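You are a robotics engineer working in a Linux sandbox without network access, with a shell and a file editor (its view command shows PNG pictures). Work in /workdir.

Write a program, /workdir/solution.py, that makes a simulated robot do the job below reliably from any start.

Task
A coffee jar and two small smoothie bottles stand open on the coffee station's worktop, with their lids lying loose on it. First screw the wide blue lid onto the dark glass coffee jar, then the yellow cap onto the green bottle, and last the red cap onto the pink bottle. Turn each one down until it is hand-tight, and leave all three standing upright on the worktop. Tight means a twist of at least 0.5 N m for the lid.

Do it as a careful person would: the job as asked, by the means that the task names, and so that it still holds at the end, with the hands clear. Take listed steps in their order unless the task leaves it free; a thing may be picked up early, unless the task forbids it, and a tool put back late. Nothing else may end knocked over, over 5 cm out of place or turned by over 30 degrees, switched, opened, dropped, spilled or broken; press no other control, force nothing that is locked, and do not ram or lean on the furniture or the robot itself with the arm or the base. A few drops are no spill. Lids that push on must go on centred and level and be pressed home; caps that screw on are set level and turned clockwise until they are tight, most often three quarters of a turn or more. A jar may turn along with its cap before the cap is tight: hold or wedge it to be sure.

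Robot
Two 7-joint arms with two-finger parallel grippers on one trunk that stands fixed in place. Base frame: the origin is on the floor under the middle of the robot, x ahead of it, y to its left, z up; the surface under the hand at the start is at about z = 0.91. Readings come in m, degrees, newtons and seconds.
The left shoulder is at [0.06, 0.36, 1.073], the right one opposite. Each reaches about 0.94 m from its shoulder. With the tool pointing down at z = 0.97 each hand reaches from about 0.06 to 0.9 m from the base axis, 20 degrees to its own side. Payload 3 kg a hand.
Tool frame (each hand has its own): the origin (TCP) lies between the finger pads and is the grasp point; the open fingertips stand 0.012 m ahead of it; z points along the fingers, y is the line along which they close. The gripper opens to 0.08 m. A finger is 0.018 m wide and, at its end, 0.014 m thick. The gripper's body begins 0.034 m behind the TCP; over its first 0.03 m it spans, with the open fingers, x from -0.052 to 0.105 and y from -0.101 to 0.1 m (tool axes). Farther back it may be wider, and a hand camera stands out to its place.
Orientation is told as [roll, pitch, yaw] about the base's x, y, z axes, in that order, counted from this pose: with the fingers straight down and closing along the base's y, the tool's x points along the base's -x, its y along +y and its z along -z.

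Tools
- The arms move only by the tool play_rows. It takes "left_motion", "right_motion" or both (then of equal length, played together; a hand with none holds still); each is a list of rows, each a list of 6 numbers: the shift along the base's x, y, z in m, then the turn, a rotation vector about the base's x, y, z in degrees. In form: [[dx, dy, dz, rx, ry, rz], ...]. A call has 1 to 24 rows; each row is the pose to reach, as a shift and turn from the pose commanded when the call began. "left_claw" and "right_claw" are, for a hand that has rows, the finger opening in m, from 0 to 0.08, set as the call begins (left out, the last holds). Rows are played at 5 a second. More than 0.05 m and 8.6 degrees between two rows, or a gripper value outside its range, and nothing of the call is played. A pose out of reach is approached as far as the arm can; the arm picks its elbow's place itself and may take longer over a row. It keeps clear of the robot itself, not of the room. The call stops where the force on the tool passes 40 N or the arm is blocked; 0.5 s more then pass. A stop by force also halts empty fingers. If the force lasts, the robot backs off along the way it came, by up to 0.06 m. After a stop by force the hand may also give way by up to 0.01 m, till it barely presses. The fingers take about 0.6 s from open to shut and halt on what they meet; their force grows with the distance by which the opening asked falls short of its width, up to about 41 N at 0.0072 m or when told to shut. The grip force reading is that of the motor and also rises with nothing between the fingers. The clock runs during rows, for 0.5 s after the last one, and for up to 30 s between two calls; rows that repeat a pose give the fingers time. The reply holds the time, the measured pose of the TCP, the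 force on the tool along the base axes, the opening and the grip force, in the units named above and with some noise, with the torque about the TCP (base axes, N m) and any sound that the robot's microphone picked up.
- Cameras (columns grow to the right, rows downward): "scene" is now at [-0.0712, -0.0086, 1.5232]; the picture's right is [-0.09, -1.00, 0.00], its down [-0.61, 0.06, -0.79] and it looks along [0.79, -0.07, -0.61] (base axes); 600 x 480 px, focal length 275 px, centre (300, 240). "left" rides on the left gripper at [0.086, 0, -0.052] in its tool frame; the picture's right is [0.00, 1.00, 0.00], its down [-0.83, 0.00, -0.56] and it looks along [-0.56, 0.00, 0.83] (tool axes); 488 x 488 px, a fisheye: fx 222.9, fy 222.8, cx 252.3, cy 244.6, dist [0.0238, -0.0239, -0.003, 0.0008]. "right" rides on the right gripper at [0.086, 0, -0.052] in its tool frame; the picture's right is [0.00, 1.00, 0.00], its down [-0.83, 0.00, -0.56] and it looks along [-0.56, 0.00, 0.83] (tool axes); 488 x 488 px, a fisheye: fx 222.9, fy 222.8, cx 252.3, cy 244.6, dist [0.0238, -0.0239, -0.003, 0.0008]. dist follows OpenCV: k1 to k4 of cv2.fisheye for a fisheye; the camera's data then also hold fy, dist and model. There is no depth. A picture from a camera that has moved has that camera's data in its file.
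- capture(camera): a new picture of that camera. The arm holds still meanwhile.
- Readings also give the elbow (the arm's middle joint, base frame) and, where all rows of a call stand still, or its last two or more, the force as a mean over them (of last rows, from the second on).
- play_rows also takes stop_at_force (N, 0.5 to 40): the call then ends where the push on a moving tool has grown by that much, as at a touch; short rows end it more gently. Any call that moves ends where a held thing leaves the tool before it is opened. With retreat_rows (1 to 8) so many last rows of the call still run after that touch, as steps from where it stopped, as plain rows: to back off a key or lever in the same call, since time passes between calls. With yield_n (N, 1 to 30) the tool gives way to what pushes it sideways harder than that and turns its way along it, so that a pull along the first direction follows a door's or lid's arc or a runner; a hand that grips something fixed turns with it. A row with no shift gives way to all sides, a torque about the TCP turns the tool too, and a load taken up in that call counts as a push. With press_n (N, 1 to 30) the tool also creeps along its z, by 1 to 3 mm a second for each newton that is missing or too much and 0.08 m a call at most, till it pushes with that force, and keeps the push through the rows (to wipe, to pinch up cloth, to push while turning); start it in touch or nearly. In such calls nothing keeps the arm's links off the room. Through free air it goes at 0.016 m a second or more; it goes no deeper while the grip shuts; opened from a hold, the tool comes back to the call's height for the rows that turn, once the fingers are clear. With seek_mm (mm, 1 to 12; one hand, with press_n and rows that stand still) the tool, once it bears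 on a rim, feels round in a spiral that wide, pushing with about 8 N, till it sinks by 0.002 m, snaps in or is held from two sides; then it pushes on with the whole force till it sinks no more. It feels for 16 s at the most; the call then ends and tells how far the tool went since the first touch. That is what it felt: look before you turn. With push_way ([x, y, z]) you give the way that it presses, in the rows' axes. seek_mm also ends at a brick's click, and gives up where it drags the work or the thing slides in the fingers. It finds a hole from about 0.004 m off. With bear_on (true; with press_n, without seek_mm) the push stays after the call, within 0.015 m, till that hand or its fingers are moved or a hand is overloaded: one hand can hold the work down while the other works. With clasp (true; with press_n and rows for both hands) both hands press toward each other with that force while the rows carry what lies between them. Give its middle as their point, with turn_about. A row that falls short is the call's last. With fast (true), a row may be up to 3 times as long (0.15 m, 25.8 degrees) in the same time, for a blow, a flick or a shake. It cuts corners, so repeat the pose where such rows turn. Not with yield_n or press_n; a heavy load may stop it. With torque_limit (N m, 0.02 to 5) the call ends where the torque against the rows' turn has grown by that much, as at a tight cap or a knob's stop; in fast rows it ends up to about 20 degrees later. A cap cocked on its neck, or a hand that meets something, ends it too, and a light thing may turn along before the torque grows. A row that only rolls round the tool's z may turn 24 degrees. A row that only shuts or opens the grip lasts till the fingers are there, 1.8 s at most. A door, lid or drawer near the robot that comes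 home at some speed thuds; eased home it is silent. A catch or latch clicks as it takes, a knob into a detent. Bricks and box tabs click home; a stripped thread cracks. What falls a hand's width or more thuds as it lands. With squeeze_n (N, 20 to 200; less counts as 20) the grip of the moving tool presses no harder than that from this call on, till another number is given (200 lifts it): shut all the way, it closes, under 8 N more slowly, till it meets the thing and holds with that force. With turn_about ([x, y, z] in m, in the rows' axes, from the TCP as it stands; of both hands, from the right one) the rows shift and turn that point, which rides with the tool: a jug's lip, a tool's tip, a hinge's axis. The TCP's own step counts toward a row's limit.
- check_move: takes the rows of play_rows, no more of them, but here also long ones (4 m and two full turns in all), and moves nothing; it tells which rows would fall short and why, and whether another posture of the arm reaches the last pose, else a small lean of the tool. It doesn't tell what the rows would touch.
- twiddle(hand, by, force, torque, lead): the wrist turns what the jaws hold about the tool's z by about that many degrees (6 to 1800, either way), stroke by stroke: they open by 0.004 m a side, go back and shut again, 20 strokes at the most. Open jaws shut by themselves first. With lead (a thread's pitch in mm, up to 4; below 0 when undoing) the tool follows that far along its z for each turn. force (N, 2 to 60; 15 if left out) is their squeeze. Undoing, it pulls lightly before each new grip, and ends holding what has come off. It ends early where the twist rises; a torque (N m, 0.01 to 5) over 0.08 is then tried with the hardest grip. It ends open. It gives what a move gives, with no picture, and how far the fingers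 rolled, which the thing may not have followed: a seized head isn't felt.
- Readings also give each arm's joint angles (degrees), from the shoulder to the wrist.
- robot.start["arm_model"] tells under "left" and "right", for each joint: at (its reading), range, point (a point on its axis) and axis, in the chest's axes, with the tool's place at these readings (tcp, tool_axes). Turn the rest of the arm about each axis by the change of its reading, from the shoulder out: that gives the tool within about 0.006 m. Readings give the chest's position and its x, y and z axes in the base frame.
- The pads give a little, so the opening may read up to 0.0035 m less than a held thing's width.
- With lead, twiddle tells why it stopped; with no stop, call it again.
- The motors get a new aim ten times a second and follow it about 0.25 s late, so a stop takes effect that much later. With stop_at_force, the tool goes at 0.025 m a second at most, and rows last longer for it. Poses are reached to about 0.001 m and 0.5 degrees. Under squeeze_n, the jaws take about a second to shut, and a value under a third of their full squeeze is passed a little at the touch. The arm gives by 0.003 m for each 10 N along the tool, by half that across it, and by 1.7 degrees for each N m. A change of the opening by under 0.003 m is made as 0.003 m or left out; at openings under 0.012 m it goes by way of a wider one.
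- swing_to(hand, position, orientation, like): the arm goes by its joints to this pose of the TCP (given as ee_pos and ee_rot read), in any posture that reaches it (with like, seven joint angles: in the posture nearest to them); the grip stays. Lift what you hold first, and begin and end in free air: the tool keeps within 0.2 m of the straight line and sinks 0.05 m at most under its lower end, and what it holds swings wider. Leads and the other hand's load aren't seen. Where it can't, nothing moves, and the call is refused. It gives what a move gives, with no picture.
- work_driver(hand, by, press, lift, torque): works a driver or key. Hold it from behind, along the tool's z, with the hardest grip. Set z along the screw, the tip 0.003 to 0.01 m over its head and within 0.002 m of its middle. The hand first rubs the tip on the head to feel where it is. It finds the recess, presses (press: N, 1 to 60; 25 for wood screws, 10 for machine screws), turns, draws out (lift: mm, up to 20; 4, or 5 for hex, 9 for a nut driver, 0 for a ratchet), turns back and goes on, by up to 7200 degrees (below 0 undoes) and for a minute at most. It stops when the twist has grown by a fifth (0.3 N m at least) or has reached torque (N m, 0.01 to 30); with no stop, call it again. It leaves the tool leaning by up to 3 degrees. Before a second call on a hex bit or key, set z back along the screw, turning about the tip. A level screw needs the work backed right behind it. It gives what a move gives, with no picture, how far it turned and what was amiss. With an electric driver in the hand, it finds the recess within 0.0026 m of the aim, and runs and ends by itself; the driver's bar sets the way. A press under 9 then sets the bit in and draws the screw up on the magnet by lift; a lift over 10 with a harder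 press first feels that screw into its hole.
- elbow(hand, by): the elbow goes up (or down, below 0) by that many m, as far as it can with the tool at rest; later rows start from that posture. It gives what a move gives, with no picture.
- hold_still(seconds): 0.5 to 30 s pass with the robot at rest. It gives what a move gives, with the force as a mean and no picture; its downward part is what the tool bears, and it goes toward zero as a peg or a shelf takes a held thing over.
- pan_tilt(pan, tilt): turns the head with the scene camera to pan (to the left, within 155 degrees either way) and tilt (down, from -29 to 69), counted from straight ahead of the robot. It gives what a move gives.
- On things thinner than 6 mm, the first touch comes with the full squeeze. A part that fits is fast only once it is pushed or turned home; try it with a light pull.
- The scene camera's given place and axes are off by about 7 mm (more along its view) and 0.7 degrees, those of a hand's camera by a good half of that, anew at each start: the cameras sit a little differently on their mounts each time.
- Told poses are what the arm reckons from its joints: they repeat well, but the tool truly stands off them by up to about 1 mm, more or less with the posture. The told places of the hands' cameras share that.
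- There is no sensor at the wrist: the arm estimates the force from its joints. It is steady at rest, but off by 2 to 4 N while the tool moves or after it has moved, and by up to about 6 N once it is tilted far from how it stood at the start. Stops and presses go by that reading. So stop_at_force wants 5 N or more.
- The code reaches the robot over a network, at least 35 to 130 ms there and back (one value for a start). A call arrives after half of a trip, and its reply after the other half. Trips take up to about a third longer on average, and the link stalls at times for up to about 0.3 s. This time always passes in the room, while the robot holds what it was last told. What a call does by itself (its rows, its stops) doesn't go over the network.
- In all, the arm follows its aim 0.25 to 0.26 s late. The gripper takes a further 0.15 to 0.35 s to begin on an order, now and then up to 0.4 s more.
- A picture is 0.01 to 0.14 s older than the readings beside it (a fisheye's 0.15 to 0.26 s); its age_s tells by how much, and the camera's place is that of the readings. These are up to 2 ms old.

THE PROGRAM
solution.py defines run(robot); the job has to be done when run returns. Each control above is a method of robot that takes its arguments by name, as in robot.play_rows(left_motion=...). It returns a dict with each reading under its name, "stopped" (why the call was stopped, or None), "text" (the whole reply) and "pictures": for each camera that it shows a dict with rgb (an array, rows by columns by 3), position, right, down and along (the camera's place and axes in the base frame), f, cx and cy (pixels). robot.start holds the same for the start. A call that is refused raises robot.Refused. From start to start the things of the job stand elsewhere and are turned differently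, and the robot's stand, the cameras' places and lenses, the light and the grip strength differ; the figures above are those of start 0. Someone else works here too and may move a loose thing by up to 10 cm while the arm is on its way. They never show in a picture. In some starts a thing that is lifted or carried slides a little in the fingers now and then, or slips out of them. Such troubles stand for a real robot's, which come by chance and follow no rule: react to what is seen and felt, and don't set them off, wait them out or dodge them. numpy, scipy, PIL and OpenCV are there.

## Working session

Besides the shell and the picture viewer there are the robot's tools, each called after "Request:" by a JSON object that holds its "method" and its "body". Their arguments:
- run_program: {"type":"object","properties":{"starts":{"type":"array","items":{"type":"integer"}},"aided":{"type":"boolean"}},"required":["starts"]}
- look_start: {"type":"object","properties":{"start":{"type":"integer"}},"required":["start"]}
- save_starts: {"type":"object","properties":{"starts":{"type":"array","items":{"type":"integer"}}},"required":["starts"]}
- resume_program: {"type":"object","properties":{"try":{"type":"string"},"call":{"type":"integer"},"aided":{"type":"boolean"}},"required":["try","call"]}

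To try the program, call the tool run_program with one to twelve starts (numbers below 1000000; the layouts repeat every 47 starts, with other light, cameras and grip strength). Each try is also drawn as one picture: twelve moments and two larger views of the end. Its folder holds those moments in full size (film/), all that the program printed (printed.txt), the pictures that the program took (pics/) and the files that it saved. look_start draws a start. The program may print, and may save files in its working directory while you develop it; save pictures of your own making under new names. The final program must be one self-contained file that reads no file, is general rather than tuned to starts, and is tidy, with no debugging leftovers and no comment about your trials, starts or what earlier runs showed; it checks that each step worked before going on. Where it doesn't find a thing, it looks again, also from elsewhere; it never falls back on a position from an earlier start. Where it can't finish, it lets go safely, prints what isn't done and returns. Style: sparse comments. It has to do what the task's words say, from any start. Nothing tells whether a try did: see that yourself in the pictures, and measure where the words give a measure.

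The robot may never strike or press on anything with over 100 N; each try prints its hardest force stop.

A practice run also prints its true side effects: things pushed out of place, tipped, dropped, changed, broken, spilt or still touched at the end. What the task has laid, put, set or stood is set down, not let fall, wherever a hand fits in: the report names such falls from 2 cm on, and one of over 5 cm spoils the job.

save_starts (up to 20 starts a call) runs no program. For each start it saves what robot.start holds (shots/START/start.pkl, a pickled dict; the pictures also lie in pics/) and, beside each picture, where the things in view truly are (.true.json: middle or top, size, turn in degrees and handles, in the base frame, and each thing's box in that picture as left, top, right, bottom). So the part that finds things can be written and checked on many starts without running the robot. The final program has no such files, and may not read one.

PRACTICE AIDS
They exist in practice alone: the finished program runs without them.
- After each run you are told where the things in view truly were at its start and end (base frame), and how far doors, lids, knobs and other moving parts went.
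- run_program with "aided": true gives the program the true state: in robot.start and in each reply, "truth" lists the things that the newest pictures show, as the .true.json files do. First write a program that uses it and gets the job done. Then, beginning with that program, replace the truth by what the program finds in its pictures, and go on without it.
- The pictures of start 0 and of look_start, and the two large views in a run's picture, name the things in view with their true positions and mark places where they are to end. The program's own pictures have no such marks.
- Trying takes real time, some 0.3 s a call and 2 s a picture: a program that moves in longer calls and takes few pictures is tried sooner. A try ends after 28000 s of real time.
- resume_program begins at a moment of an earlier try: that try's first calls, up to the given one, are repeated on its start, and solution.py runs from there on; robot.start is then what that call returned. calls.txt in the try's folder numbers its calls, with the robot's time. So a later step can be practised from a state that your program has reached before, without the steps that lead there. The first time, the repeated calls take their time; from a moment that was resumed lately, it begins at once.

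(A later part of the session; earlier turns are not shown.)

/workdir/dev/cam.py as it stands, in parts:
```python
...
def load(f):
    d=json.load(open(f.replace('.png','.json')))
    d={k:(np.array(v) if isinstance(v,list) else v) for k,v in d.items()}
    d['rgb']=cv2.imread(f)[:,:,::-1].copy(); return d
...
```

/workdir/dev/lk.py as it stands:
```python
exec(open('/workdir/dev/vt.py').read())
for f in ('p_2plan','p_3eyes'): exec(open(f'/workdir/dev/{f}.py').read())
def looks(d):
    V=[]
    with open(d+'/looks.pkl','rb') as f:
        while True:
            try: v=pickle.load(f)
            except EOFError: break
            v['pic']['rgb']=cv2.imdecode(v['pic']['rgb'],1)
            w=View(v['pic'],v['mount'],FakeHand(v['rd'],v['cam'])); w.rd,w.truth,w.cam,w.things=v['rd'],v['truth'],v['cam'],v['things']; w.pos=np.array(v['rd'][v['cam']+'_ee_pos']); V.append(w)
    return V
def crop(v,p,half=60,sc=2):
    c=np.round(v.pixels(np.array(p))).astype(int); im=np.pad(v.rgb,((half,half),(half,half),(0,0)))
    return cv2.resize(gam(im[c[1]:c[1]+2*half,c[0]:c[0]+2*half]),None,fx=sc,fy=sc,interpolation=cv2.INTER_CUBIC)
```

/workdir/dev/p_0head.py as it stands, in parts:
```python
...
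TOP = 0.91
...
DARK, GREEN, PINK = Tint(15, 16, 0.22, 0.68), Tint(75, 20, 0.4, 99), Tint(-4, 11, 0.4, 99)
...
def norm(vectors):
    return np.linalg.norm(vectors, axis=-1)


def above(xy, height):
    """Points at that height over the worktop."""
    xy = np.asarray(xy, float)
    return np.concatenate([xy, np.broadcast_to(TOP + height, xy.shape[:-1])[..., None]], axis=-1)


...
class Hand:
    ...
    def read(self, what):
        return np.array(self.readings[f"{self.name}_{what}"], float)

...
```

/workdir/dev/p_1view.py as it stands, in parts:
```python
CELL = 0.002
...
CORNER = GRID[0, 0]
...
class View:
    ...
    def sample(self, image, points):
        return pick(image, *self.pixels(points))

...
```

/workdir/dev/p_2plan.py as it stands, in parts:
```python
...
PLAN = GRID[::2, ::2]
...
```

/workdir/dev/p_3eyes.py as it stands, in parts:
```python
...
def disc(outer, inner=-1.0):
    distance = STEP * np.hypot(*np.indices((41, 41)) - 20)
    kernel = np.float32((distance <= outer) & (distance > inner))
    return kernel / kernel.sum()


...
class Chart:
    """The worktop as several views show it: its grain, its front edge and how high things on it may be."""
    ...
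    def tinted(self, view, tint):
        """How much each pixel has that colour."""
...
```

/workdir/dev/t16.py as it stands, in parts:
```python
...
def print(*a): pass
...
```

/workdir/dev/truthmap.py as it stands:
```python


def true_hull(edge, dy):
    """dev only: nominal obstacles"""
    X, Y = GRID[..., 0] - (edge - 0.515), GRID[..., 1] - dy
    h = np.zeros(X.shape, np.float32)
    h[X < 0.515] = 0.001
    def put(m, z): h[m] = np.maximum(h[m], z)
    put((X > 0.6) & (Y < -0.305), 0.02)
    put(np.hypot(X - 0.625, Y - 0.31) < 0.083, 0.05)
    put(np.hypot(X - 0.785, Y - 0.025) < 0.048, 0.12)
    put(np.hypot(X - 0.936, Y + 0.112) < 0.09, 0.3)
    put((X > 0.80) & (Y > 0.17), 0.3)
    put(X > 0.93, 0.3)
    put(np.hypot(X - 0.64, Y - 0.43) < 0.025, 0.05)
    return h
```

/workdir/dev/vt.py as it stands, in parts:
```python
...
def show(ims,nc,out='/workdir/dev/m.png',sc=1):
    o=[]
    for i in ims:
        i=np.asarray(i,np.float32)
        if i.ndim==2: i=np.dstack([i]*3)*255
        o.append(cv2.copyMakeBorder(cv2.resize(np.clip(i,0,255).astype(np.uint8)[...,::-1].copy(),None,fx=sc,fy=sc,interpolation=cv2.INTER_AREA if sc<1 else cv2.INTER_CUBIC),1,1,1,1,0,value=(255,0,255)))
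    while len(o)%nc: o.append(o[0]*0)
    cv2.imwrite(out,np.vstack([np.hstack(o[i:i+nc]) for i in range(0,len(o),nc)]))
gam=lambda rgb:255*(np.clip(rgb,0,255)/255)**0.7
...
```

```bash
cd /workdir && sed -n 1,30p runs/051_start19/log.txt | cut -c1-200; ls runs/051_start19 runs/051_start19/film; tail -5 runs/051_start19/calls.txt; cat runs/051_start19/printed.txt | head; echo; tail -12 runs/051_start26/calls.txt | cut -c1-250
```

```text
     eyes 9 pin [764 128] 0.64 second 0.14
     eyes 9 gre [656 -40] 0.61 second 0.15
     eyes 9 cof [808 -244] 0.84 second 0.14
     eyes 9 blu [636 -268] 0.74 second 0.14
     eyes 9 yel [628 -140] 0.87 second 0.13
     eyes 9 red [628 48] 0.75 second 0.02
   plan coffee jar 217 None
     eyes 10 cof [792.2 -241.7] sight [3.1 -0.7] 0.14 0.01 0.0 
  81 r cof took p[795.9 -242.3 1062.5] F[-1.5 -0.1 -0.3] w59.2/32 c[0.1 -0.7 -70.5] y6 t0
-5.7 -5.5 -6.4 -6.2 -6.1 -6.6 -6.2 -4.8 -5.4 -5.1 -6.4 -6.3 -6.2 -5.9 -5.9 -6.8 -5.8 -6.8 -6.6 -7.6 -5.9 -6.2 -6.4 -5.8 -6.6 -5.9 -5.6 -6.3 -5.7 -6.3 -6.0 -7.4 -7.0 -7.1 -5.6 -6.1 -5.5 -6.0 -6.1 -6.3 
   plan coffee jar 27 None
     eyes 11 cof [612 116] sight [-0.8 0] 0.28 0.02 0.0 
 154 r cof pinpoint [610.8 116] p[612.5 115.8 1119.5] F[-1.7 0.9 -0.2] w80.0/0 c[-0.5 0.2 -128.5] y7 t0
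     eyes 15 blu [639 -269.5] sight [0 -0.4] 1.0 0.01 0.01 
     eyes 16 blu [639 -269.9] sight [0.4 0.7] 0.95 0.0 0.05 
 180 r blu took p[639.5 -269.4 923.9] F[-0.9 0.4 -1.5] w65.7/21 l[0.5 -0.6 -0.9] y90 t0
     eyes 17 cof [610.8 116] sight [-3 -0.4] 0.24 0.01 0.0 
 186 r blu over p[611.1 115.9 1119.2] F[-0.6 0.2 -1.5] w65.7/21 c[0.9 0.1 -128.2] y7 t0 l[-0.1 -0.9 -1.2] y120 t0
SEAT 186 [0]
DROP [661 65] [([630.0, 50.0, 917.0], 0), ([713.0, 64.0, 923.0], 180), ([630.0, -140.0, 917.0], 0)]
  Again: test drop
     eyes 27 pin [764 128] 0.58 second 0.14
     eyes 27 gre [656 -36] 0.52 second 0.16
     eyes 27 cof [616 116] 0.65 second 0.16
     eyes 27 blu [712 64] 0.8 second 0.09
     eyes 27 yel [628 -140] 0.83 second 0.14
     eyes 27 red [628 48] 0.77 second 0.05
     eyes 28 blu [712.7 62.5] axis 2971 [2.76 0.83] 0.92 [-0.97 -0.25] 
   plan coffee jar 1294 ('green bottle', array([0.748, -0.112]))
     eyes 29 gre [655.6 -37.1] sight [0.4 0.4] 0.52 0.01 0.0 
runs/051_start19:
calls.txt
film
film.png
log.txt
looks.pkl
pics
printed.txt
solution.py

runs/051_start19/film:
00_0s.png
01_23s.png
02_76s.png
03_99s.png
04_123s.png
05_153s.png
06_199s.png
07_260s.png
08_340s.png
09_437s.png
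10_567s.png
11_697s.png
420 691.8 s play_rows
421 692.8 s hold_still
422 692.9 s capture
423 694.6 s play_rows
424 697.1 s swing_to

292 477.8 s hold_still
293 477.9 s capture
294 479.2 s play_rows
295 480.3 s hold_still
296 480.4 s capture
297 482.0 s play_rows
298 483.0 s hold_still
299 483.1 s capture
300 484.9 s play_rows
301 486.5 s swing_to
302 502.6 s play_rows
303 507.2 s play_rows
```

```bash
cd /workdir && cat > dev/t20.py <<'E'
import sys
exec(open('/workdir/dev/lk.py').read())
V=looks(sys.argv[1]); idx=[int(a) for a in sys.argv[2:]]
ims=[gam(V[i].rgb) for i in idx]
for i in idx:
    print(i, [(t['name'][:4], np.round(np.array(t['centre'])*1000).tolist(), t['tilt']) for t in V[i].truth if t['name'] in ('lid','coffee jar','smoothie bottle')])
while len(ims)%3: ims.append(0*ims[0])
cv2.imwrite('/workdir/dev/m.png', np.vstack([np.hstack(ims[k:k+3]) for k in range(0,len(ims),3)])[...,::-1])
E
python dev/t20.py runs/051_start19 39 40 41 44 45 46
```

```text
39 [('coff', [614.0, 169.0, 991.0], 0), ('smoo', [748.0, -112.0, 984.0], 0), ('smoo', [757.0, 152.0, 984.0], 0), ('lid', [630.0, 50.0, 917.0], 0), ('lid', [638.0, -140.0, 923.0], 0), ('lid', [630.0, -140.0, 917.0], 0)]
40 [('coff', [614.0, 169.0, 991.0], 0), ('smoo', [748.0, -112.0, 984.0], 0), ('smoo', [757.0, 152.0, 984.0], 0), ('lid', [630.0, 50.0, 917.0], 0), ('lid', [638.0, -140.0, 923.0], 0), ('lid', [630.0, -140.0, 917.0], 0)]
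41 [('coff', [614.0, 169.0, 991.0], 0), ('smoo', [748.0, -112.0, 984.0], 0), ('smoo', [757.0, 152.0, 984.0], 0), ('lid', [630.0, 50.0, 917.0], 0), ('lid', [638.0, -140.0, 923.0], 0), ('lid', [630.0, -140.0, 917.0], 0)]
44 [('coff', [614.0, 169.0, 991.0], 0), ('smoo', [748.0, -112.0, 984.0], 0), ('smoo', [757.0, 152.0, 984.0], 0), ('lid', [638.0, -140.0, 923.0], 0), ('lid', [630.0, -140.0, 917.0], 0), ('lid', [630.0, 50.0, 917.0], 0)]
45 [('coff', [614.0, 169.0, 991.0], 0), ('smoo', [748.0, -112.0, 984.0], 0), ('smoo', [757.0, 152.0, 984.0], 0), ('lid', [630.0, 50.0, 917.0], 0), ('lid', [638.0, -140.0, 923.0], 0), ('lid', [630.0, -140.0, 917.0], 0)]
46 [('coff', [614.0, 169.0, 991.0], 0), ('smoo', [748.0, -112.0, 984.0], 0), ('smoo', [757.0, 152.0, 984.0], 0), ('lid', [630.0, 50.0, 917.0], 0), ('lid', [638.0, -140.0, 923.0], 0), ('lid', [630.0, -140.0, 917.0], 0)][ WARN:0@1.836] global loadsave.cpp:1063 imwrite_ Unsupported depth image for selected encoder is fallbacked to CV_8U.
```

```bash
cd /workdir && cat dev/vt.py | head -30; cat dev/t16.py; cut -c1-220 runs/051_start21/log.txt | grep -v "second" | head -50
```

```text
import sys,pickle,time,glob
exec(open('/workdir/dev/p_0head.py').read()); exec(open('/workdir/dev/p_1view.py').read())
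np.set_printoptions(precision=4,suppress=True,linewidth=200)
class FakeHand(Hand):
    def __init__(s,rd,name): s.readings,s.name,s.side,s.claw=rd,name,SIDE[name],rd.get('claw',OPEN)
def loadrun(d,cal=True):
    import os
    D=pickle.load(open(d+'/views.pkl','rb'))
    mounts={'left':np.zeros(6),'right':np.zeros(6)}
    V=[]
    for v in D['views']:
        w=View(v['pic'],mounts[v['cam']],FakeHand(v['rd'],v['cam'])); w.tag=v['tag']; w.truth=v['truth']; w.rd=v['rd']; w.cam=v['cam']; V.append(w)
    if cal:
        if os.path.exists(d+'/mounts.npy'): mounts['left'][:],mounts['right'][:]=np.load(d+'/mounts.npy')
        else:
            calibrate([v for v in V if v.tag in('start','survey')],list(mounts.values())); np.save(d+'/mounts.npy',list(mounts.values()))
    T={tuple(t['centre']):t for v in V for t in v.truth if t['name'] in('lid','coffee jar','smoothie bottle')}.values()
    by=lambda f: sorted([np.array(t['centre'][:2]) for t in T if f(t)],key=lambda c:c[1])
    b=by(lambda t:t['name']=='smoothie bottle'); l=by(lambda t:t['name']=='lid')
    D['true']={'coffee jar':by(lambda t:t['name']=='coffee jar')[0],'blue lid':l[0],'green bottle':b[0],'yellow cap':l[1],'pink bottle':b[1],'red cap':l[2]}
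    return D,mounts,V
RUNS=sorted(glob.glob('/workdir/runs/010_*'))
def show(ims,nc,out='/workdir/dev/m.png',sc=1):
    o=[]
    for i in ims:
        i=np.asarray(i,np.float32)
        if i.ndim==2: i=np.dstack([i]*3)*255
        o.append(cv2.copyMakeBorder(cv2.resize(np.clip(i,0,255).astype(np.uint8)[...,::-1].copy(),None,fx=sc,fy=sc,interpolation=cv2.INTER_AREA if sc<1 else cv2.INTER_CUBIC),1,1,1,1,0,value=(255,0,255)))
    while len(o)%nc: o.append(o[0]*0)
    cv2.imwrite(out,np.vstack([np.hstack(o[i:i+nc]) for i in range(0,len(o),nc)]))
exec(open('/workdir/dev/t15.py').read().rsplit("if __na"+"me__",1)[0])
exec(open('/workdir/dev/truthmap.py').read())
out=pickle.load(open('/tmp/charts.pkl','rb'))
_p=print
def print(*a): pass
class R: pass
def vessels(): return [Vessel("coffee jar", JARS, DARK, Cap("blue lid", LID, BLUE)),Vessel("green bottle", BOTTLES, GREEN, Cap("yellow cap", CAP, YELLOW)),Vessel("pink bottle", BOTTLES, PINK, Cap("red cap", CAP, RED))]
def mv(c):
    if c.thing.home is None: c.thing.home=c.thing.xy
    c.thing.xy=c.path[-1]
def simulate(H,Vs,hull,edge,dy):
    o='';t0=time.time()
    try:
      for v in Vs:
        for k in range(6):
            P=Planner(H,standing(Vs),hull,edge); plan,first=P.next_step(v)
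            if first is None: break
            o+=f' mv {first.thing.name[:3]}({first.path[-1][0]-edge:.2f},{first.path[-1][1]-dy:.2f})'; mv(first)
        mv(plan.carry); v.shape=v.kind.shut; v.tight=True
        o+=f' | {v.name[:3]}{plan.cost:.0f} {plan.carry.hand.name[0]}{np.degrees(np.arccos(-plan.carry.rot[2,2])):.0f}{plan.turner.name[0]}({v.xy[0]-edge:.3f},{v.xy[1]-dy:.2f})'
      for k in range(8):
        cost,c=Planner(H,standing(Vs),hull,edge).homeward(Vs)
        if c is None: break
        mv(c); o+=f' H {c.thing.name[:3]}{cost:.0f}'
      o+=' off '+str([int(1000*norm(v.xy-v.home)) for v in Vs])
    except Setback as e: o+=' FAIL '+str(e)
    return o+' %.0fs'%(time.time()-t0)
if __name__=='__main__':
 for d,(C,T0) in list(out.items())[int(sys.argv[1])::2]:
  r=R(); r.start=pickle.load(open('/workdir/shots/%s/start.pkl'%d.split('start')[1],'rb')); H=[Hand(r,r.start,n) for n in SIDE]
  Vs=vessels()
  for t in standing(Vs): t.xy=T0[t.name].xy
  _p(d[-7:],simulate(H,Vs,C.hull(standing(Vs)),C.edge,T0['blue lid'].xy[1]+.22),flush=True)
   plan green bottle 47 None
     eyes 10 gre [603.3 0.8] sight [0.4 1.1] 0.47 0.0 0.0 
  77 l gre took p[603.7 2 1056.2] F[1.9 -1.8 -0.9] w33.5/39 s[-1.7 -1 -72.2] y-84 t1
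-3.9 -0.2 -3.6 -1.8   86 l gre carried p[628.1 32.1 1056] F[0.5 -1.9 1.1] w61.6/0 s[-1.1 -1.1 -72] y-84 t0
   plan green bottle 24 None
     eyes 11 gre [628 32] sight [-1.1 1.1] 0.44 0.01 0.0 
 103 l gre pinpoint [628 32.4] p[627.4 31.2 1118.6] F[2.3 -0.8 0.1] w79.6/0 s[-0.4 -0.2 -134.6] y-84 t0
     eyes 15 yel [630.5 -89.9] sight [-0.4 0.7] 1.0 0.0 0.02 
     eyes 16 yel [630.1 -89.2] sight [0 0] 1.0 0.0 0.05 
 131 l yel took p[630.6 -88.5 923.5] F[1.9 -1.6 -0.3] w39.8/19 l[-0.6 -1.5 -5.5] y90 t0
     eyes 17 gre [628 32.4] sight [0.8 1.1] 0.49 0.02 0.0 
 136 l yel over p[627.5 32.4 1118.4] F[-0.5 -0.2 0.8] w39.8/19 s[-0.5 -1.4 -134.4] y-84 t0 l[-1.5 -0.4 -6.4] y30 t0
SEAT 136 [0]
DROP [647 170] [([688.0, 163.0, 917.0], 0), ([630.0, 100.0, 917.0], 0)]
  Again: test drop
     eyes 28 yel [688 162.9] axis 1213 [1.6 0.51] 0.95 [-1 -0] 
   plan green bottle 263 ('pink bottle', array([0.796, 0.22]))
     eyes 29 pin [736.9 116] sight [0 1.1] 0.56 0.0 0.0 
 231 l pin took p[736.7 116.7 1056.4] F[1.1 -1.4 0.7] w34.6/39 s[-0.7 -0.7 -72.4] y-143 t1
-2.9 -4.5 -4.4 -2.8 -2.7 -3.2 -3.8 -2.9 -3.9 -2.3 -4.3 -2.1 -2.4  249 l pin carried p[796.5 220 1056.5] F[0.7 1.8 0.9] w61.6/0 s[-2.5 -1 -72.5] y-143 t0
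   plan green bottle 92 None
     eyes 30 gre [628 32] sight [1.1 1.1] 0.46 0.01 0.0 
 264 l gre took p[628.7 33 1056.8] F[0.8 -3.6 -2.8] w33.5/39 s[-1.7 0 -72.8] y-84 t0
0.1  266 l gre carried DRAG None p[627.5 20.1 1064.2] F[1.2 -0.4 -1.8] w33.5/39 s[-1.5 -0.1 -73.2] y-84 t0
 271 l gre carried p[628.7 32.9 1055.9] F[0.7 -1.5 1.2] w62.5/0 s[-1.7 -0.9 -71.9] y-84 t0
   plan green bottle 92 None
     eyes 31 gre [628.7 33] sight [0.4 0.4] 0.47 0.0 0.0 
 284 l gre took p[629.7 33.1 1055.7] F[-0.2 -1.5 -0.7] w33.5/39 s[-2.7 -0.1 -71.7] y-84 t1
-2.0 -0.8 0.4  289 l gre carried DRAG None p[628.2 3.9 1061.8] F[0.9 -0.7 -0.2] w33.5/39 s[-2.2 -0.9 -71.8] y-84 t1
 293 l gre carried p[628.1 11.1 1055.9] F[0.3 -0.5 1.4] w62.5/0 s[-1.1 -1.1 -71.9] y-84 t0
   plan green bottle 91 None
     eyes 32 gre [628 12] sight [0.4 0] 0.47 0.01 0.0 
 305 l gre took p[628.6 11.9 1056.2] F[1.2 -0.8 -0.8] w33.5/39 s[-1.6 0.1 -72.2] y-84 t0
-1.7 -0.9 -3.2 -1.9 -0.1 -3.3  315 l gre carried p[628.4 -37 1056.2] F[0.9 -1.9 1.8] w61.6/0 s[-1.4 0 -72.2] y-84 t0
   plan green bottle 67 None
     eyes 33 gre [628 -36] sight [1.5 0] 0.41 0.02 0.0 
 332 l gre pinpoint [628 -36.4] p[627.6 -35.6 1119.7] F[0.8 0.3 -0.1] w79.6/0 s[-0.6 -1.4 -135.7] y-84 t0
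     eyes 37 yel [688 162.9] sight [0.4 0.4] 1.0 0.0 0.02 
     eyes 38 yel [688.4 163.3] sight [-0.4 0.4] 0.97 0.07 0.05 
 359 l yel took p[687.8 163 924.1] F[0 -1.5 -0.2] w40.0/19 l[0.2 0 -6.1] y28 t0
     eyes 39 gre [628 -36.4] sight [2 1.2] 0.45 0.0 0.0 
 365 l yel over p[628.1 -36.2 1118.7] F[3 -0.5 -0.7] w40.0/19 s[-1.1 -0.8 -134.7] y-84 t0 l[-0.1 0.2 -6.7] y-32 t0
SEAT 365 [0]
DROP [701 170] [([630.0, 100.0, 917.0], 0), ([818.0, 124.0, 917.0], 180)]
  Again: test drop
  Again: the left hand was stopped: the arm fell short
  Again: the left hand was stopped: the arm fell short
  Again: the left hand was stopped: the arm fell short
  Again: the left hand was stopped: the arm fell short
  Again: the left hand was stopped: the arm fell short
```

View /workdir/runs/051_start21/film.png

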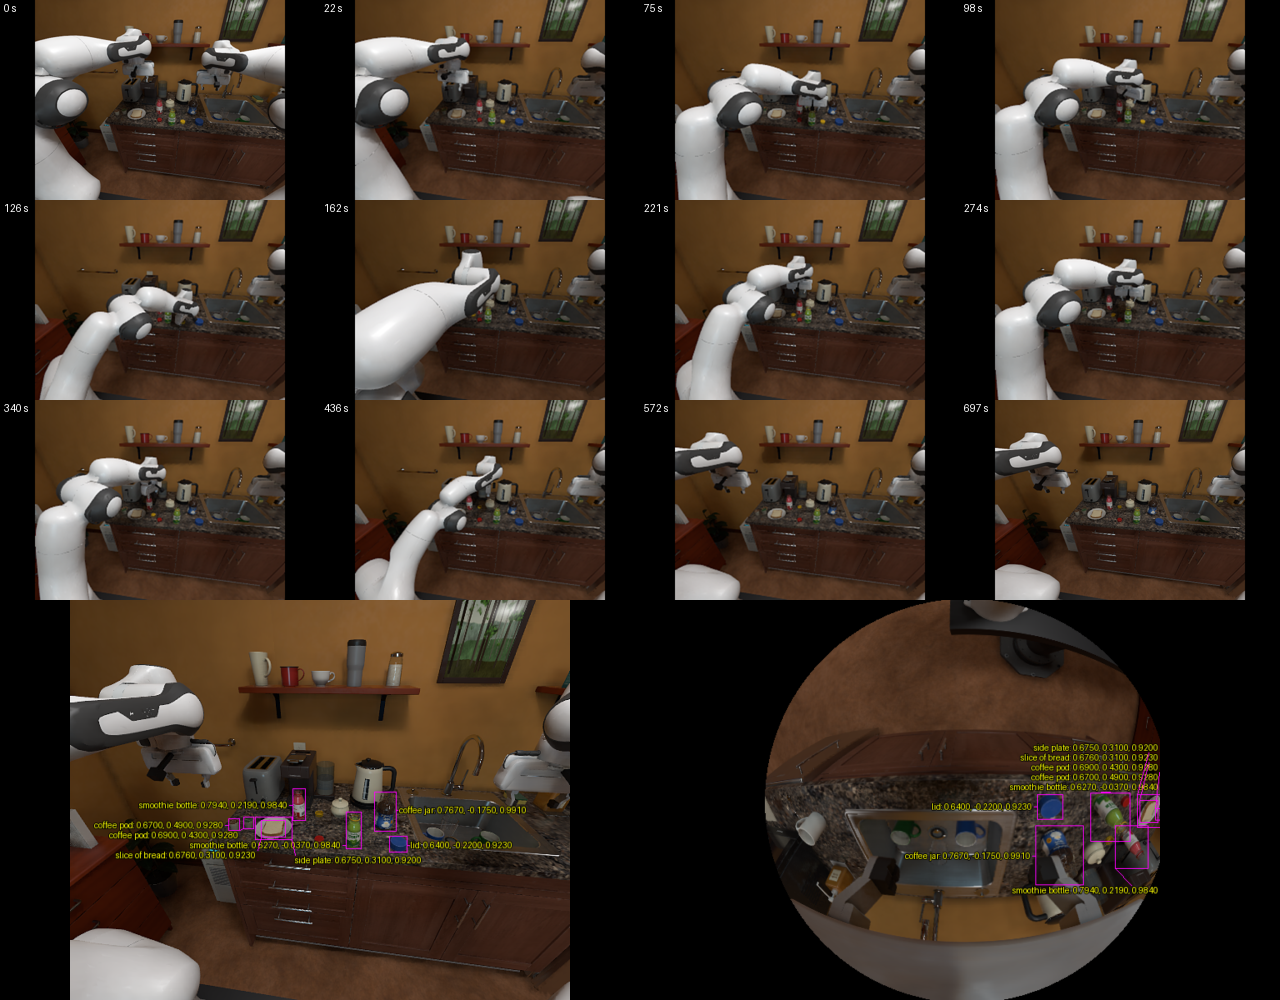

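```bash
cd /workdir && python - <<'E'
import json,glob
for f in glob.glob('shots/21/pics/*scene*.true.json'):
    T=json.load(open(f))
    T=T if isinstance(T,list) else T.get('things',T)
    for t in T: print({k:v for k,v in t.items() if k!='box'})
E
sed -n '/^1[0-9][0-9] /p' runs/051_start21/calls.txt | head -0; cat dev/t19.py
```

```text
{'name': 'coffee jar', 'centre': [0.767, -0.175, 0.991], 'size': [0.08, 0.08, 0.163], 'yaw': -83.0, 'tilt': 0, 'foot_top_z': [0.91, 1.073]}
{'name': 'smoothie bottle', 'centre': [0.602, 0.0, 0.984], 'size': [0.056, 0.056, 0.148], 'yaw': -84.0, 'tilt': 0, 'foot_top_z': [0.91, 1.058]}
{'name': 'smoothie bottle', 'centre': [0.736, 0.115, 0.984], 'size': [0.056, 0.056, 0.148], 'yaw': -143.0, 'tilt': 0, 'foot_top_z': [0.91, 1.058]}
{'name': 'lid', 'centre': [0.64, -0.22, 0.923], 'size': [0.066, 0.065, 0.026], 'yaw': 90.0, 'tilt': 0, 'foot_top_z': [0.91, 0.936]}
{'name': 'pod coffee brewer lid', 'centre': [0.916, 0.245, 1.156], 'handles': [[0.856, 0.245, 1.156]], 'moves': 'turns', 'axis': [0.0, 1.0, 0.0], 'pivot': [0.966, 0.245, 1.152], 'now': -0.0, 'shut_open': [0.0, 100.0]}
{'name': 'lid', 'centre': [0.63, -0.09, 0.917], 'size': [0.041, 0.041, 0.015], 'yaw': 90.0, 'tilt': 0, 'foot_top_z': [0.91, 0.925]}
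{'name': 'slice of bread', 'centre': [0.676, 0.31, 0.923], 'corners': [[0.633, 0.35, 0.923], [0.642, 0.262, 0.923], [0.725, 0.277, 0.925], [0.717, 0.353, 0.923]], 'top_z': 0.932}
{'name': 'side plate', 'centre': [0.675, 0.31, 0.92], 'size': [0.16, 0.158, 0.02], 'yaw': 90.0, 'tilt': 0, 'foot_top_z': [0.91, 0.93]}
{'name': 'kettle switch', 'centre': [0.889, -0.167, 0.948], 'handles': [[0.885, -0.17, 0.952]], 'moves': 'turns', 'axis': [0.5, -0.87, 0.0], 'pivot': [0.923, -0.148, 0.948], 'now': 0.0, 'shut_open': [0.0, 14.0]}
{'name': 'lid', 'centre': [0.63, 0.1, 0.917], 'size': [0.041, 0.041, 0.015], 'yaw': 90.0, 'tilt': 0, 'foot_top_z': [0.91, 0.925]}
{'name': 'kettle lid', 'centre': [0.987, -0.115, 1.125], 'handles': [[0.986, -0.099, 1.148]], 'moves': 'turns', 'axis': [1.0, 0.0, 0.0], 'pivot': [0.986, -0.174, 1.125], 'now': -0.0, 'shut_open': [0.0, 82.0]}
{'name': 'coffee pod', 'centre': [0.69, 0.43, 0.928], 'size': [0.042, 0.042, 0.036], 'yaw': -90.0, 'tilt': 0, 'foot_top_z': [0.91, 0.946]}
{'name': 'sugar bowl lid', 'centre': [0.835, 0.025, 0.986], 'size': [0.078, 0.078, 0.036], 'yaw': 90.0, 'tilt': 0, 'foot_top_z': [0.968, 1.004], 'handles': [[0.835, 0.025, 1.0]]}
{'name': 'kettle', 'centre': [0.986, -0.143, 1.024], 'size': [0.219, 0.156, 0.196], 'yaw': -90.0, 'tilt': 0, 'foot_top_z': [0.926, 1.122], 'handles': [[0.986, -0.237, 1.039]]}
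{'name': 'pod coffee brewer brew button', 'centre': [1.016, 0.205, 1.147], 'handles': [[1.016, 0.205, 1.15]], 'moves': 'slides', 'axis': [0.0, 0.0, -1.0], 'now': -0.0, 'shut_open': [0.0, 0.003]}
{'name': 'pod coffee brewer power button', 'centre': [1.016, 0.285, 1.147], 'handles': [[1.016, 0.285, 1.15]], 'moves': 'slides', 'axis': [0.0, 0.0, -1.0], 'now': -0.0, 'shut_open': [0.0, 0.003]}
exec(open('/workdir/dev/lk.py').read())
import os
def chart(d):
    V=looks(d); s=d.split('start')[1]
    W=V[:10]
    for v in W: v.mount=[u.mount for u in V[10:] if u.cam==v.cam][0] if any(u.cam==v.cam for u in V[10:]) else v.mount
    mounts={'left':np.zeros(6),'right':np.zeros(6)}
    for v in W: v.mount=mounts[v.cam]
    calibrate(W,list(mounts.values()))
    T={}
    for v in W:
        for t in v.truth: T[(t['name'],tuple(t['centre']))]=t
    return W,Chart(W),list(T.values()),V
if __name__=='__main__':
  ims=[]
  for d in sys.argv[1:]:
    W,C,T,V=chart('runs/'+d)
    class X: pass
    th=[]
    for n,sh,xy in V[10].things: x=X(); x.xy=xy; x.radius=sh[0][0][0]; th.append(x)
    h=C.hull(th)
    im=cv2.applyColorMap(np.uint8(np.sqrt(h/0.3)*255),cv2.COLORMAP_VIRIDIS)[...,::-1].copy()
    im=cv2.resize(im,None,fx=2,fy=2,interpolation=cv2.INTER_NEAREST)
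    for t in T:
        if t['name'] in('side plate','sugar bowl','coffee pod','coffee jar','smoothie bottle','lid'):
            c=(np.array(t['centre'][:2])-CORNER)/CELL*2; cv2.circle(im,(int(c[1]),int(c[0])),int(t['size'][0]/2/CELL*2),(255,60,60),1)
            if t['name'] in('side plate','sugar bowl'): print(t['name'],t['centre'],t['size'])
    ims.append(top(im[100:620,200:1150]))
  show(ims,1)
```

```bash
cd /workdir && python dev/t19.py 051_start21 051_start19
```

```text
side plate [0.675, 0.31, 0.92] [0.16, 0.158, 0.02]
sugar bowl [0.835, 0.025, 0.942] [0.089, 0.089, 0.065]
side plate [0.675, 0.26, 0.92] [0.16, 0.158, 0.02]
sugar bowl [0.835, -0.025, 0.942] [0.089, 0.089, 0.065]
```

View /workdir/dev/m.png

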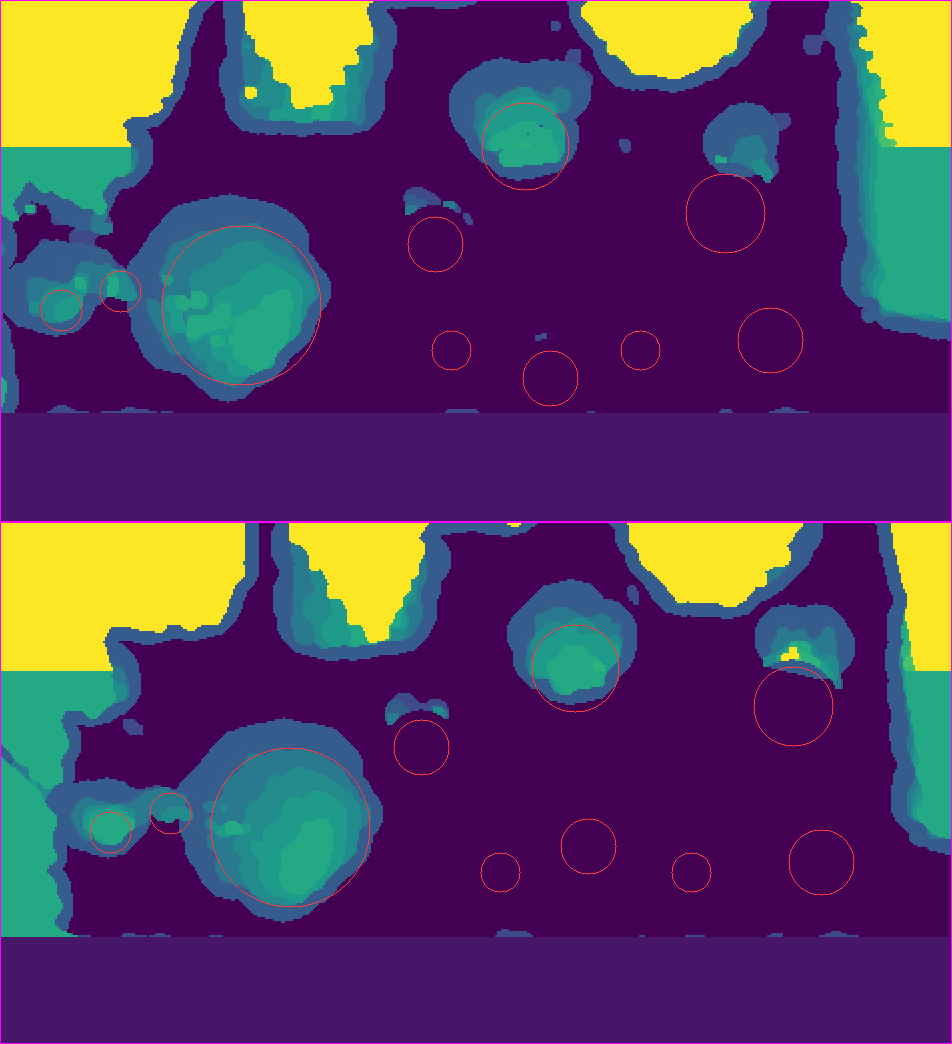

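```bash
cd /workdir && ls /tmp/charts.pkl; grep -n -B7 -A1 "Again: the coffee" runs/051_start9/log.txt | cut -c1-150 | head -70; python - <<'E'
import glob,re,collections,numpy as np
S=collections.defaultdict(list)
for f in glob.glob('runs/04[4-9]_*/log.txt')+glob.glob('runs/05*/log.txt')+glob.glob('runs/027*/log.txt'):
    for l in open(f):
        m=re.search(r'eyes \d+ (\w+) \[[^\]]*\] ([\d.]+) second ([\d.]+)',l)
        if m: S[m[1]].append((float(m[2]),float(m[3]),f[5:-8]))
for k,v in S.items():
    v.sort(); print(k,len(v),[(a,b,c) for a,b,c in v if a>0.27][:7], 'max second',max(b for a,b,c in v))
E
```

```text
/tmp/charts.pkl
43-     eyes 45 blu [728 -128] 0.8 second 0.08
44-     eyes 45 yel [580 -92] 0.58 second 0.15
45-     eyes 45 red [580 100] 0.63 second 0.01
46-     eyes 46 blu [729.9 -130.6] axis 2982 [0.51 0.5] 0.92 [-0.99 -0.13] 
47-   plan coffee jar 741 ('pink bottle', array([0.768, 0.132]))
48-     eyes 47 pin [749.1 179.1] sight [0 1.5] 0.56 0.0 0.0 
49-     eyes 48 pin [749.1 179.1] sight [0.4 0.4] 0.64 0.0 0.0 
50:  Again: the coffee jar is not where it was
51-     eyes 58 pin [756 180] 0.6 second 0.18
--
78- 660 l blu over p[573.2 -14.1 1118.6] F[1.9 -1.2 -1.3] w65.7/20 c[1.8 -0.9 -127.6] y90 t0 l[-0.2 0.1 -0.6] y140 t1
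79-SEAT 660 [1]
80-DROP [650 -104] [([673.0, -131.0, 923.0], 0), ([580.0, -90.0, 917.0], 0), ([580.0, 100.0, 917.0], 0)]
81-  Again: test drop
82-     eyes 92 pin [760 184] 0.6 second 0.21
83-     eyes 92 gre [664 36] 0.54 second 0.11
84-     eyes 92 cof [840 264] 0.29 second 0.26
85:  Again: the coffee jar is not in sight
86-     eyes 102 pin [756 180] 0.6 second 0.17
--
117- 964 r blu over p[574.2 -14.2 1118.4] F[-0.6 -2 -0.5] w65.9/23 c[0.8 -0.8 -127.4] y90 t0 l[0.8 0.2 -1.4] y65 t0
118-SEAT 964 [0]
119-DROP [615 -191] [([640.0, -191.0, 923.0], 0), ([580.0, -90.0, 917.0], 0), ([580.0, 100.0, 917.0], 0)]
120-  Again: test drop
121-     eyes 137 pin [760 184] 0.6 second 0.21
122-     eyes 137 gre [664 36] 0.54 second 0.11
123-     eyes 137 cof [840 264] 0.32 second 0.24
124:  Again: the coffee jar is not in sight
125-     eyes 147 pin [756 180] 0.6 second 0.17
pin 179 [(0.53, 0.3, '051_start20'), (0.54, 0.3, '051_start20'), (0.55, 0.09, '051_start17'), (0.55, 0.11, '027_start7'), (0.55, 0.14, '044_start13'), (0.55, 0.26, '051_start21'), (0.56, 0.08, '027_start0')] max second 0.31
gre 162 [(0.3, 0.26, '027_start14'), (0.3, 0.27, '027_start14'), (0.31, 0.26, '027_start14'), (0.47, 0.13, '051_start26'), (0.49, 0.11, '044_start13'), (0.49, 0.13, '051_start9'), (0.49, 0.14, '051_start3')] max second 0.27
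cof 144 [(0.29, 0.26, '051_start9'), (0.3, 0.26, '044_start2'), (0.31, 0.23, '044_start2'), (0.31, 0.28, '044_start2'), (0.32, 0.24, '051_start9'), (0.32, 0.25, '044_start2'), (0.33, 0.19, '044_start2')] max second 0.36
blu 130 [(0.56, 0.15, '049_start2'), (0.61, 0.18, '049_start2'), (0.64, 0.14, '050_start2'), (0.65, 0.18, '049_start2'), (0.67, 0.11, '051_start23'), (0.67, 0.12, '051_start5'), (0.67, 0.12, '051_start5')] max second 0.24
yel 129 [(0.51, 0.04, '027_start2'), (0.58, 0.15, '051_start9'), (0.75, 0.1, '051_start23'), (0.76, 0.07, '051_start23'), (0.76, 0.07, '051_start23'), (0.76, 0.11, '051_start23'), (0.78, 0.12, '044_start39')] max second 0.18
red 128 [(0.63, 0.01, '051_start9'), (0.64, 0.13, '027_start2'), (0.65, 0.01, '027_start0'), (0.67, 0.01, '051_start3'), (0.67, 0.01, '051_start3'), (0.67, 0.02, '051_start3'), (0.69, 0.02, '051_start3')] max second 0.16
```

```bash
cd /workdir && grep -n "cof \[\|cof carried\|Again" runs/051_start9/log.txt | cut -c1-150 | sed 's/^\([0-9]*\):[-0-9. ]* \([0-9]* [lr] cof\)/\1: \2/' | head -60; python - <<'E'
import glob,re,collections,numpy as np
v=[]
for f in glob.glob('runs/04[4-9]_*/log.txt')+glob.glob('runs/05*/log.txt')+glob.glob('runs/027*/log.txt'):
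    if '044_start2' in f or '027_start14' in f: continue
    for l in open(f):
        m=re.search(r'eyes \d+ cof \[([^\]]*)\] ([\d.]+) second ([\d.]+)',l)
        if m: v.append((float(m[2]),float(m[3]),m[1],f[5:-8]))
v.sort(); print(v[:22])
E
```

```text
3:     eyes 9 cof [796 -112] 0.74 second 0.23
8:     eyes 10 cof [793.4 -110.9] sight [-4.1 -0.4] 0.16 0.07 0.0 
10:-4.7 -4.3 -3.3 -3.6 -4.1 -2.7 -3.4 -1.6 -2.5 -3.6 -3.3 -4.1 -4.4 -3.1 -3.1 -1.7 -2.7 -3.2 -4.5 -4.2 -5.3 -3.5 -1.9 -3.0 -4.3 -1.7 -2.8 -3.5  116 r 
12:     eyes 11 cof [572 -16] sight [2.3 2.6] 0.36 0.01 0.0 
17:     eyes 17 cof [575.1 -14.1] sight [-1.4 0.4] 0.4 0.01 0.0 
21:  Again: test drop
24:     eyes 27 cof [576 -16] 0.54 second 0.18
30:     eyes 29 cof [573.8 -14.5] sight [1.5 0.4] 0.37 0.01 0.0 
35:     eyes 35 cof [574.9 -14.5] sight [0 0.7] 0.41 0.0 0.0 
39:  Again: test drop
42:     eyes 45 cof [836 264] 0.34 second 0.25
50:  Again: the coffee jar is not where it was
53:     eyes 58 cof [576 -16] 0.65 second 0.27
59:     eyes 60 cof [574.5 -13.7] sight [0.4 0.4] 0.35 0.02 0.0 
64:  Again: the blue lid lay upside down
67:     eyes 75 cof [576 -16] 0.44 second 0.20
72:     eyes 76 cof [574.1 -14.5] sight [-1.5 -1.5] 0.25 0.01 0.0 
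77:     eyes 82 cof [573.3 -14.5] sight [0.1 0.8] 0.29 0.01 0.0 
81:  Again: test drop
84:     eyes 92 cof [840 264] 0.29 second 0.26
85:  Again: the coffee jar is not in sight
88:     eyes 102 cof [576 -16] 0.65 second 0.25
94:     eyes 104 cof [574.5 -14.1] sight [0 1.5] 0.35 0.01 0.0 
99:     eyes 110 cof [574.9 -14.1] sight [-1.1 0.4] 0.39 0.0 0.0 
103:  Again: the right hand was stopped: stopped in row 11 (right hand): the held thing left the tool; the commanded pose is now the measured one
106:     eyes 120 cof [580 -16] 0.53 second 0.17
111:     eyes 121 cof [574 -14.5] sight [0.8 1.1] 0.37 0.01 0.0 
116:     eyes 127 cof [574.8 -14.2] sight [-1 0.4] 0.39 0.01 0.0 
120:  Again: test drop
123:     eyes 137 cof [840 264] 0.32 second 0.24
124:  Again: the coffee jar is not in sight
127:     eyes 147 cof [576 -16] 0.66 second 0.26
133:     eyes 149 cof [574.5 -14.1] sight [0 1.5] 0.36 0.02 0.0 
138:     eyes 155 cof [574.9 -14.1] sight [-1 0.4] 0.37 0.01 0.0 
142:  Again: the right hand was stopped: stopped in row 11 (right hand): the held thing left the tool; the commanded pose is now the measured one
145:     eyes 165 cof [580 -16] 0.57 second 0.19
155:     eyes 168 cof [574.4 -14.1] sight [-1.5 -1.1] 0.23 0.01 0.0 
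160:  Again: the blue lid lay upside down
[(0.29, 0.26, '840 264', '051_start9'), (0.32, 0.24, '840 264', '051_start9'), (0.34, 0.25, '836 264', '051_start9'), (0.34, 0.33, '912 204', '027_start2'), (0.37, 0.13, '844 -216', '051_start15'), (0.4, 0.3, '628 -64', '050_start2'), (0.41, 0.21, '684 -16', '051_start26'), (0.42, 0.18, '748 -84', '027_start13'), (0.42, 0.29, '636 -60', '049_start2'), (0.42, 0.32, '628 -68', '049_start2'), (0.42, 0.33, '640 -68', '050_start2'), (0.43, 0.19, '780 -184', '051_start21'), (0.43, 0.28, '824 -292', '049_start2'), (0.44, 0.14, '748 -88', '044_start13'), (0.44, 0.2, '576 -16', '051_start9'), (0.44, 0.2, '684 -16', '051_start26'), (0.44, 0.2, '684 -16', '051_start26'), (0.44, 0.24, '728 -240', '049_start0'), (0.45, 0.19, '844 -276', '051_start1'), (0.46, 0.15, '748 -84', '049_start13'), (0.46, 0.16, '848 -204', '051_start15'), (0.48, 0.1, '844 -216', '051_start15')]
```

```bash
cd /workdir && cat > dev/t21.py <<'E'
exec(open('/workdir/dev/lk.py').read())
import re,os
out=[]
ds=sorted(glob.glob('/workdir/runs/051_*')+glob.glob('/workdir/runs/049_*')+glob.glob('/workdir/runs/050_*')+glob.glob('/workdir/runs/044_*'))[int(sys.argv[1])::2]
for d in ds:
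    if not os.path.exists(d+'/looks.pkl'): continue
    ends=[(int(m[1]),float(m[2])) for m in re.finditer(r'eyes (\d+) cof \[[^\]]*\] ([\d.]+) second',open(d+'/log.txt').read())]
    if not ends: continue
    V=looks(d); mounts={v.cam:v.mount for v in V}
    for v in V: v.mount=mounts[v.cam]
    for e,sc in sorted(ends,key=lambda e:e[1])[:3]:
        W=V[e-9:e+1]
        T=[t for v in W for t in v.truth or [] if t['name']=='coffee jar']
        if not T or T[0]['tilt']>3 or len(W)<10: continue
        lids=[t for v in W for t in v.truth if t['name']=='lid' and t['centre'][2]>1 and t['size'][0]>.05]
        if lids: continue
        C=Chart(W)
        out.append(dict(d=d[14:],e=e,sc=sc,xy=np.array(T[0]['centre'][:2]),edge=C.edge,heights=C.heights.astype(np.float16),known=C.known,eyes=[v.eye for v in W],
          maps={h:[((v.sample(v.clear,above(PLAN,h))*(norm(above(PLAN,h)-v.eye)<.65)).astype(np.float16),v.sample(C.tinted(v,DARK),above(PLAN,h)).astype(np.float16)) for v in W] for h in (0.05,0.075,0.11,0.14,0.16)}))
pickle.dump(out,open('/tmp/jar%s.pkl'%sys.argv[1],'wb')); print(len(out))
E
(time python dev/t21.py 0) & python dev/t21.py 1; wait
```

```text
28
34
real	1m26.543s
user	1m16.790s
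sys	0m3.530s
```

```bash
cd /workdir && cat > dev/t22.py <<'E'
exec(open('/workdir/dev/lk.py').read())
D=pickle.load(open('/tmp/jar0.pkl','rb'))+pickle.load(open('/tmp/jar1.pkl','rb'))
def score(c,hs=(0.075,),edge=False,ground=False,rad=(0.04,)):
    tot=0
    for h,r in zip(hs,rad):
        inside,around=disc(0.88*r),disc(r+0.02,r+0.004); s,n=0,1
        for (cn,t),eye in zip(c['maps'][h],c['eyes']):
            cn,t=np.float32(cn),np.float32(t)
            if ground:
                on=np.float32(eye[0]+(PLAN[...,0]-eye[0])/(1-h/(eye[2]-TOP))>c['edge'])
                s=s+cv2.filter2D(cn*t,-1,inside)-0.6*cv2.filter2D(cn*t*on,-1,around)
            else: s=s+cv2.filter2D(cn*t,-1,inside-0.6*around)
            n=n+cv2.filter2D(cn,-1,inside)
        tot=tot+s/n/len(hs)
    tall=np.float32(c['heights'][::2,::2]>0.06)
    if edge: tall*=PLAN[...,0]>c['edge']+0.004
    f=np.clip(cv2.filter2D(tall,-1,disc(0.032)-disc(0.07,0.05)),0,1)
    return tot*(PLAN[...,0]>c['edge'])*2.5*f, tot, f
def test(**k):
    R=[]
    for c in D:
        s,t,f=score(c,**k); near=norm(PLAN-c['xy'])<0.024; far=norm(PLAN-c['xy'])>0.05
        i=np.argmax(s*near); j=np.argmax(s*far)
        R.append((s.ravel()[i],s.ravel()[j],t.ravel()[i],f.ravel()[i],c['d'],c['e'],(1000*(PLAN.reshape(-1,2)[j]-[c['edge'],0])).round(),round(c['xy'][0]-c['edge'],2),norm(PLAN.reshape(-1,2)[s.argmax()]-c['xy'])))
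    a=np.array([r[:2] for r in R]); print(k,'true min',np.sort(a[:,0])[:5].round(2),'false max',np.sort(a[:,1])[-5:].round(2),'ratio',np.sort(a[:,0]/a[:,1])[:6].round(2),'err',np.sort([r[-1] for r in R])[-4:].round(3))
    return R
if __name__=='__main__':
    R=test()
    for r in sorted(R,key=lambda r:r[0]/r[1])[:10]: print(np.round(r[:4],2),*r[4:8])
    test(edge=True); test(ground=True); R=test(edge=True,ground=True)
    for r in sorted(R,key=lambda r:r[0]/r[1])[:10]: print(np.round(r[:4],2),*r[4:8])
    for h,r in((0.05,.037),(0.11,.04),(0.14,.03)): test(edge=True,ground=True,hs=(h,),rad=(r,))
    test(edge=True,ground=True,hs=(.05,.11),rad=(.037,.04))
E
python dev/t22.py
```

```text
{} true min [0.24 0.25 0.26 0.39 0.4 ] false max [0.31 0.31 0.31 0.32 0.33] ratio [0.76 0.79 0.93 1.29 1.36 1.38] err [0.025 0.385 0.385 0.385]
[0.25 0.32 0.37 0.27] 051_start9 45 [328. 264.] 0.06
[0.24 0.31 0.35 0.28] 051_start9 137 [328. 264.] 0.06
[0.26 0.28 0.35 0.3 ] 051_start9 92 [328. 264.] 0.06
[0.42 0.33 0.3  0.56] 050_start2 9 [328. 216.] 0.06
[0.42 0.31 0.27 0.62] 049_start2 42 [350. 208.] 0.07
[0.4  0.29 0.3  0.52] 050_start2 39 [330. 216.] 0.07
[0.42 0.29 0.36 0.48] 049_start2 58 [328. 216.] 0.06
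[0.39 0.25 0.26 0.6 ] 049_start2 9 [328. 220.] 0.25
[0.4  0.26 0.28 0.57] 049_start0 9 [326. 260.] 0.2
[0.48 0.3  0.24 0.8 ] 051_start15 47 [ 312. -216.] 0.26
{'edge': True} true min [0.24 0.25 0.26 0.39 0.4 ] false max [0.31 0.31 0.31 0.32 0.33] ratio [0.76 0.79 0.86 1.29 1.36 1.38] err [0.025 0.385 0.385 0.612]
{'ground': True} true min [0.25 0.25 0.26 0.39 0.4 ] false max [0.31 0.31 0.31 0.32 0.33] ratio [0.77 0.79 0.93 1.29 1.36 1.39] err [0.025 0.385 0.385 0.385]
{'edge': True, 'ground': True} true min [0.25 0.25 0.26 0.39 0.4 ] false max [0.31 0.31 0.31 0.32 0.33] ratio [0.77 0.79 0.86 1.29 1.36 1.39] err [0.025 0.385 0.385 0.612]
[0.25 0.32 0.37 0.27] 051_start9 45 [328. 264.] 0.06
[0.25 0.31 0.35 0.28] 051_start9 137 [328. 264.] 0.06
[0.26 0.31 0.35 0.3 ] 051_start9 92 [ 36. 596.] 0.06
[0.42 0.33 0.3  0.56] 050_start2 9 [328. 216.] 0.06
[0.42 0.31 0.29 0.58] 049_start2 42 [350. 208.] 0.07
[0.4  0.29 0.31 0.52] 050_start2 39 [330. 216.] 0.07
[0.4  0.28 0.28 0.57] 049_start0 9 [ 30. 596.] 0.2
[0.43 0.29 0.36 0.48] 049_start2 58 [328. 216.] 0.06
[0.39 0.25 0.26 0.6 ] 049_start2 9 [328. 220.] 0.25
[0.48 0.3  0.24 0.8 ] 051_start15 47 [ 312. -216.] 0.26
{'edge': True, 'ground': True, 'hs': (0.05,), 'rad': (0.037,)} true min [0.18 0.19 0.2  0.2  0.21] false max [0.35 0.35 0.37 0.38 0.38] ratio [0.58 0.6  0.68 0.7  0.86 0.89] err [0.612 0.612 0.628 0.851]
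{'edge': True, 'ground': True, 'hs': (0.11,), 'rad': (0.04,)} true min [0.08 0.1  0.11 0.12 0.12] false max [0.42 0.45 0.47 0.48 0.51] ratio [0.27 0.28 0.3  0.31 0.32 0.33] err [0.769 0.772 0.802 0.85 ]
{'edge': True, 'ground': True, 'hs': (0.14,), 'rad': (0.03,)} true min [0.   0.01 0.01 0.01 0.01] false max [0.39 0.4  0.41 0.48 0.52] ratio [0.01 0.02 0.02 0.03 0.04 0.04] err [0.786 0.794 0.852 0.899]
{'edge': True, 'ground': True, 'hs': (0.05, 0.11), 'rad': (0.037, 0.04)} true min [0.13 0.14 0.14 0.15 0.15] false max [0.29 0.33 0.33 0.34 0.38] ratio [0.47 0.57 0.58 0.67 0.68 0.7 ] err [0.592 0.596 0.655 0.851]
```

```bash
cd /workdir && cat > /tmp/v.py <<'E'
exec(open('/workdir/dev/t22.py').read().split("if __na"+"me__")[0])
ims=[]
for c in D:
    if (c['d'],c['e']) in (('051_start9',45),('050_start2',9)):
        s,t,f=score(c)
        im=cv2.applyColorMap(np.uint8(np.sqrt(np.float32(c['heights'])/0.3)*255),cv2.COLORMAP_VIRIDIS)[...,::-1].copy()
        cc=(c['xy']-CORNER)/CELL; cv2.circle(im,(int(cc[1]),int(cc[0])),20,(255,60,60),1)
        ims+=[im[::-1,::-1],cv2.resize(np.clip(t*2,0,1),None,fx=2,fy=2)[::-1,::-1]]
show(ims,2)
E
python /tmp/v.py
```

```text
Traceback (most recent call last):
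  File "/tmp/v.py", line 9, in <module>
    show(ims,2)
    ~~~~^^^^^^^
  File "<string>", line 30, in show
ValueError: all the input array dimensions except for the concatenation axis must match exactly, but along dimension 0, the array at index 0 has size 373 and the array at index 1 has size 374
```

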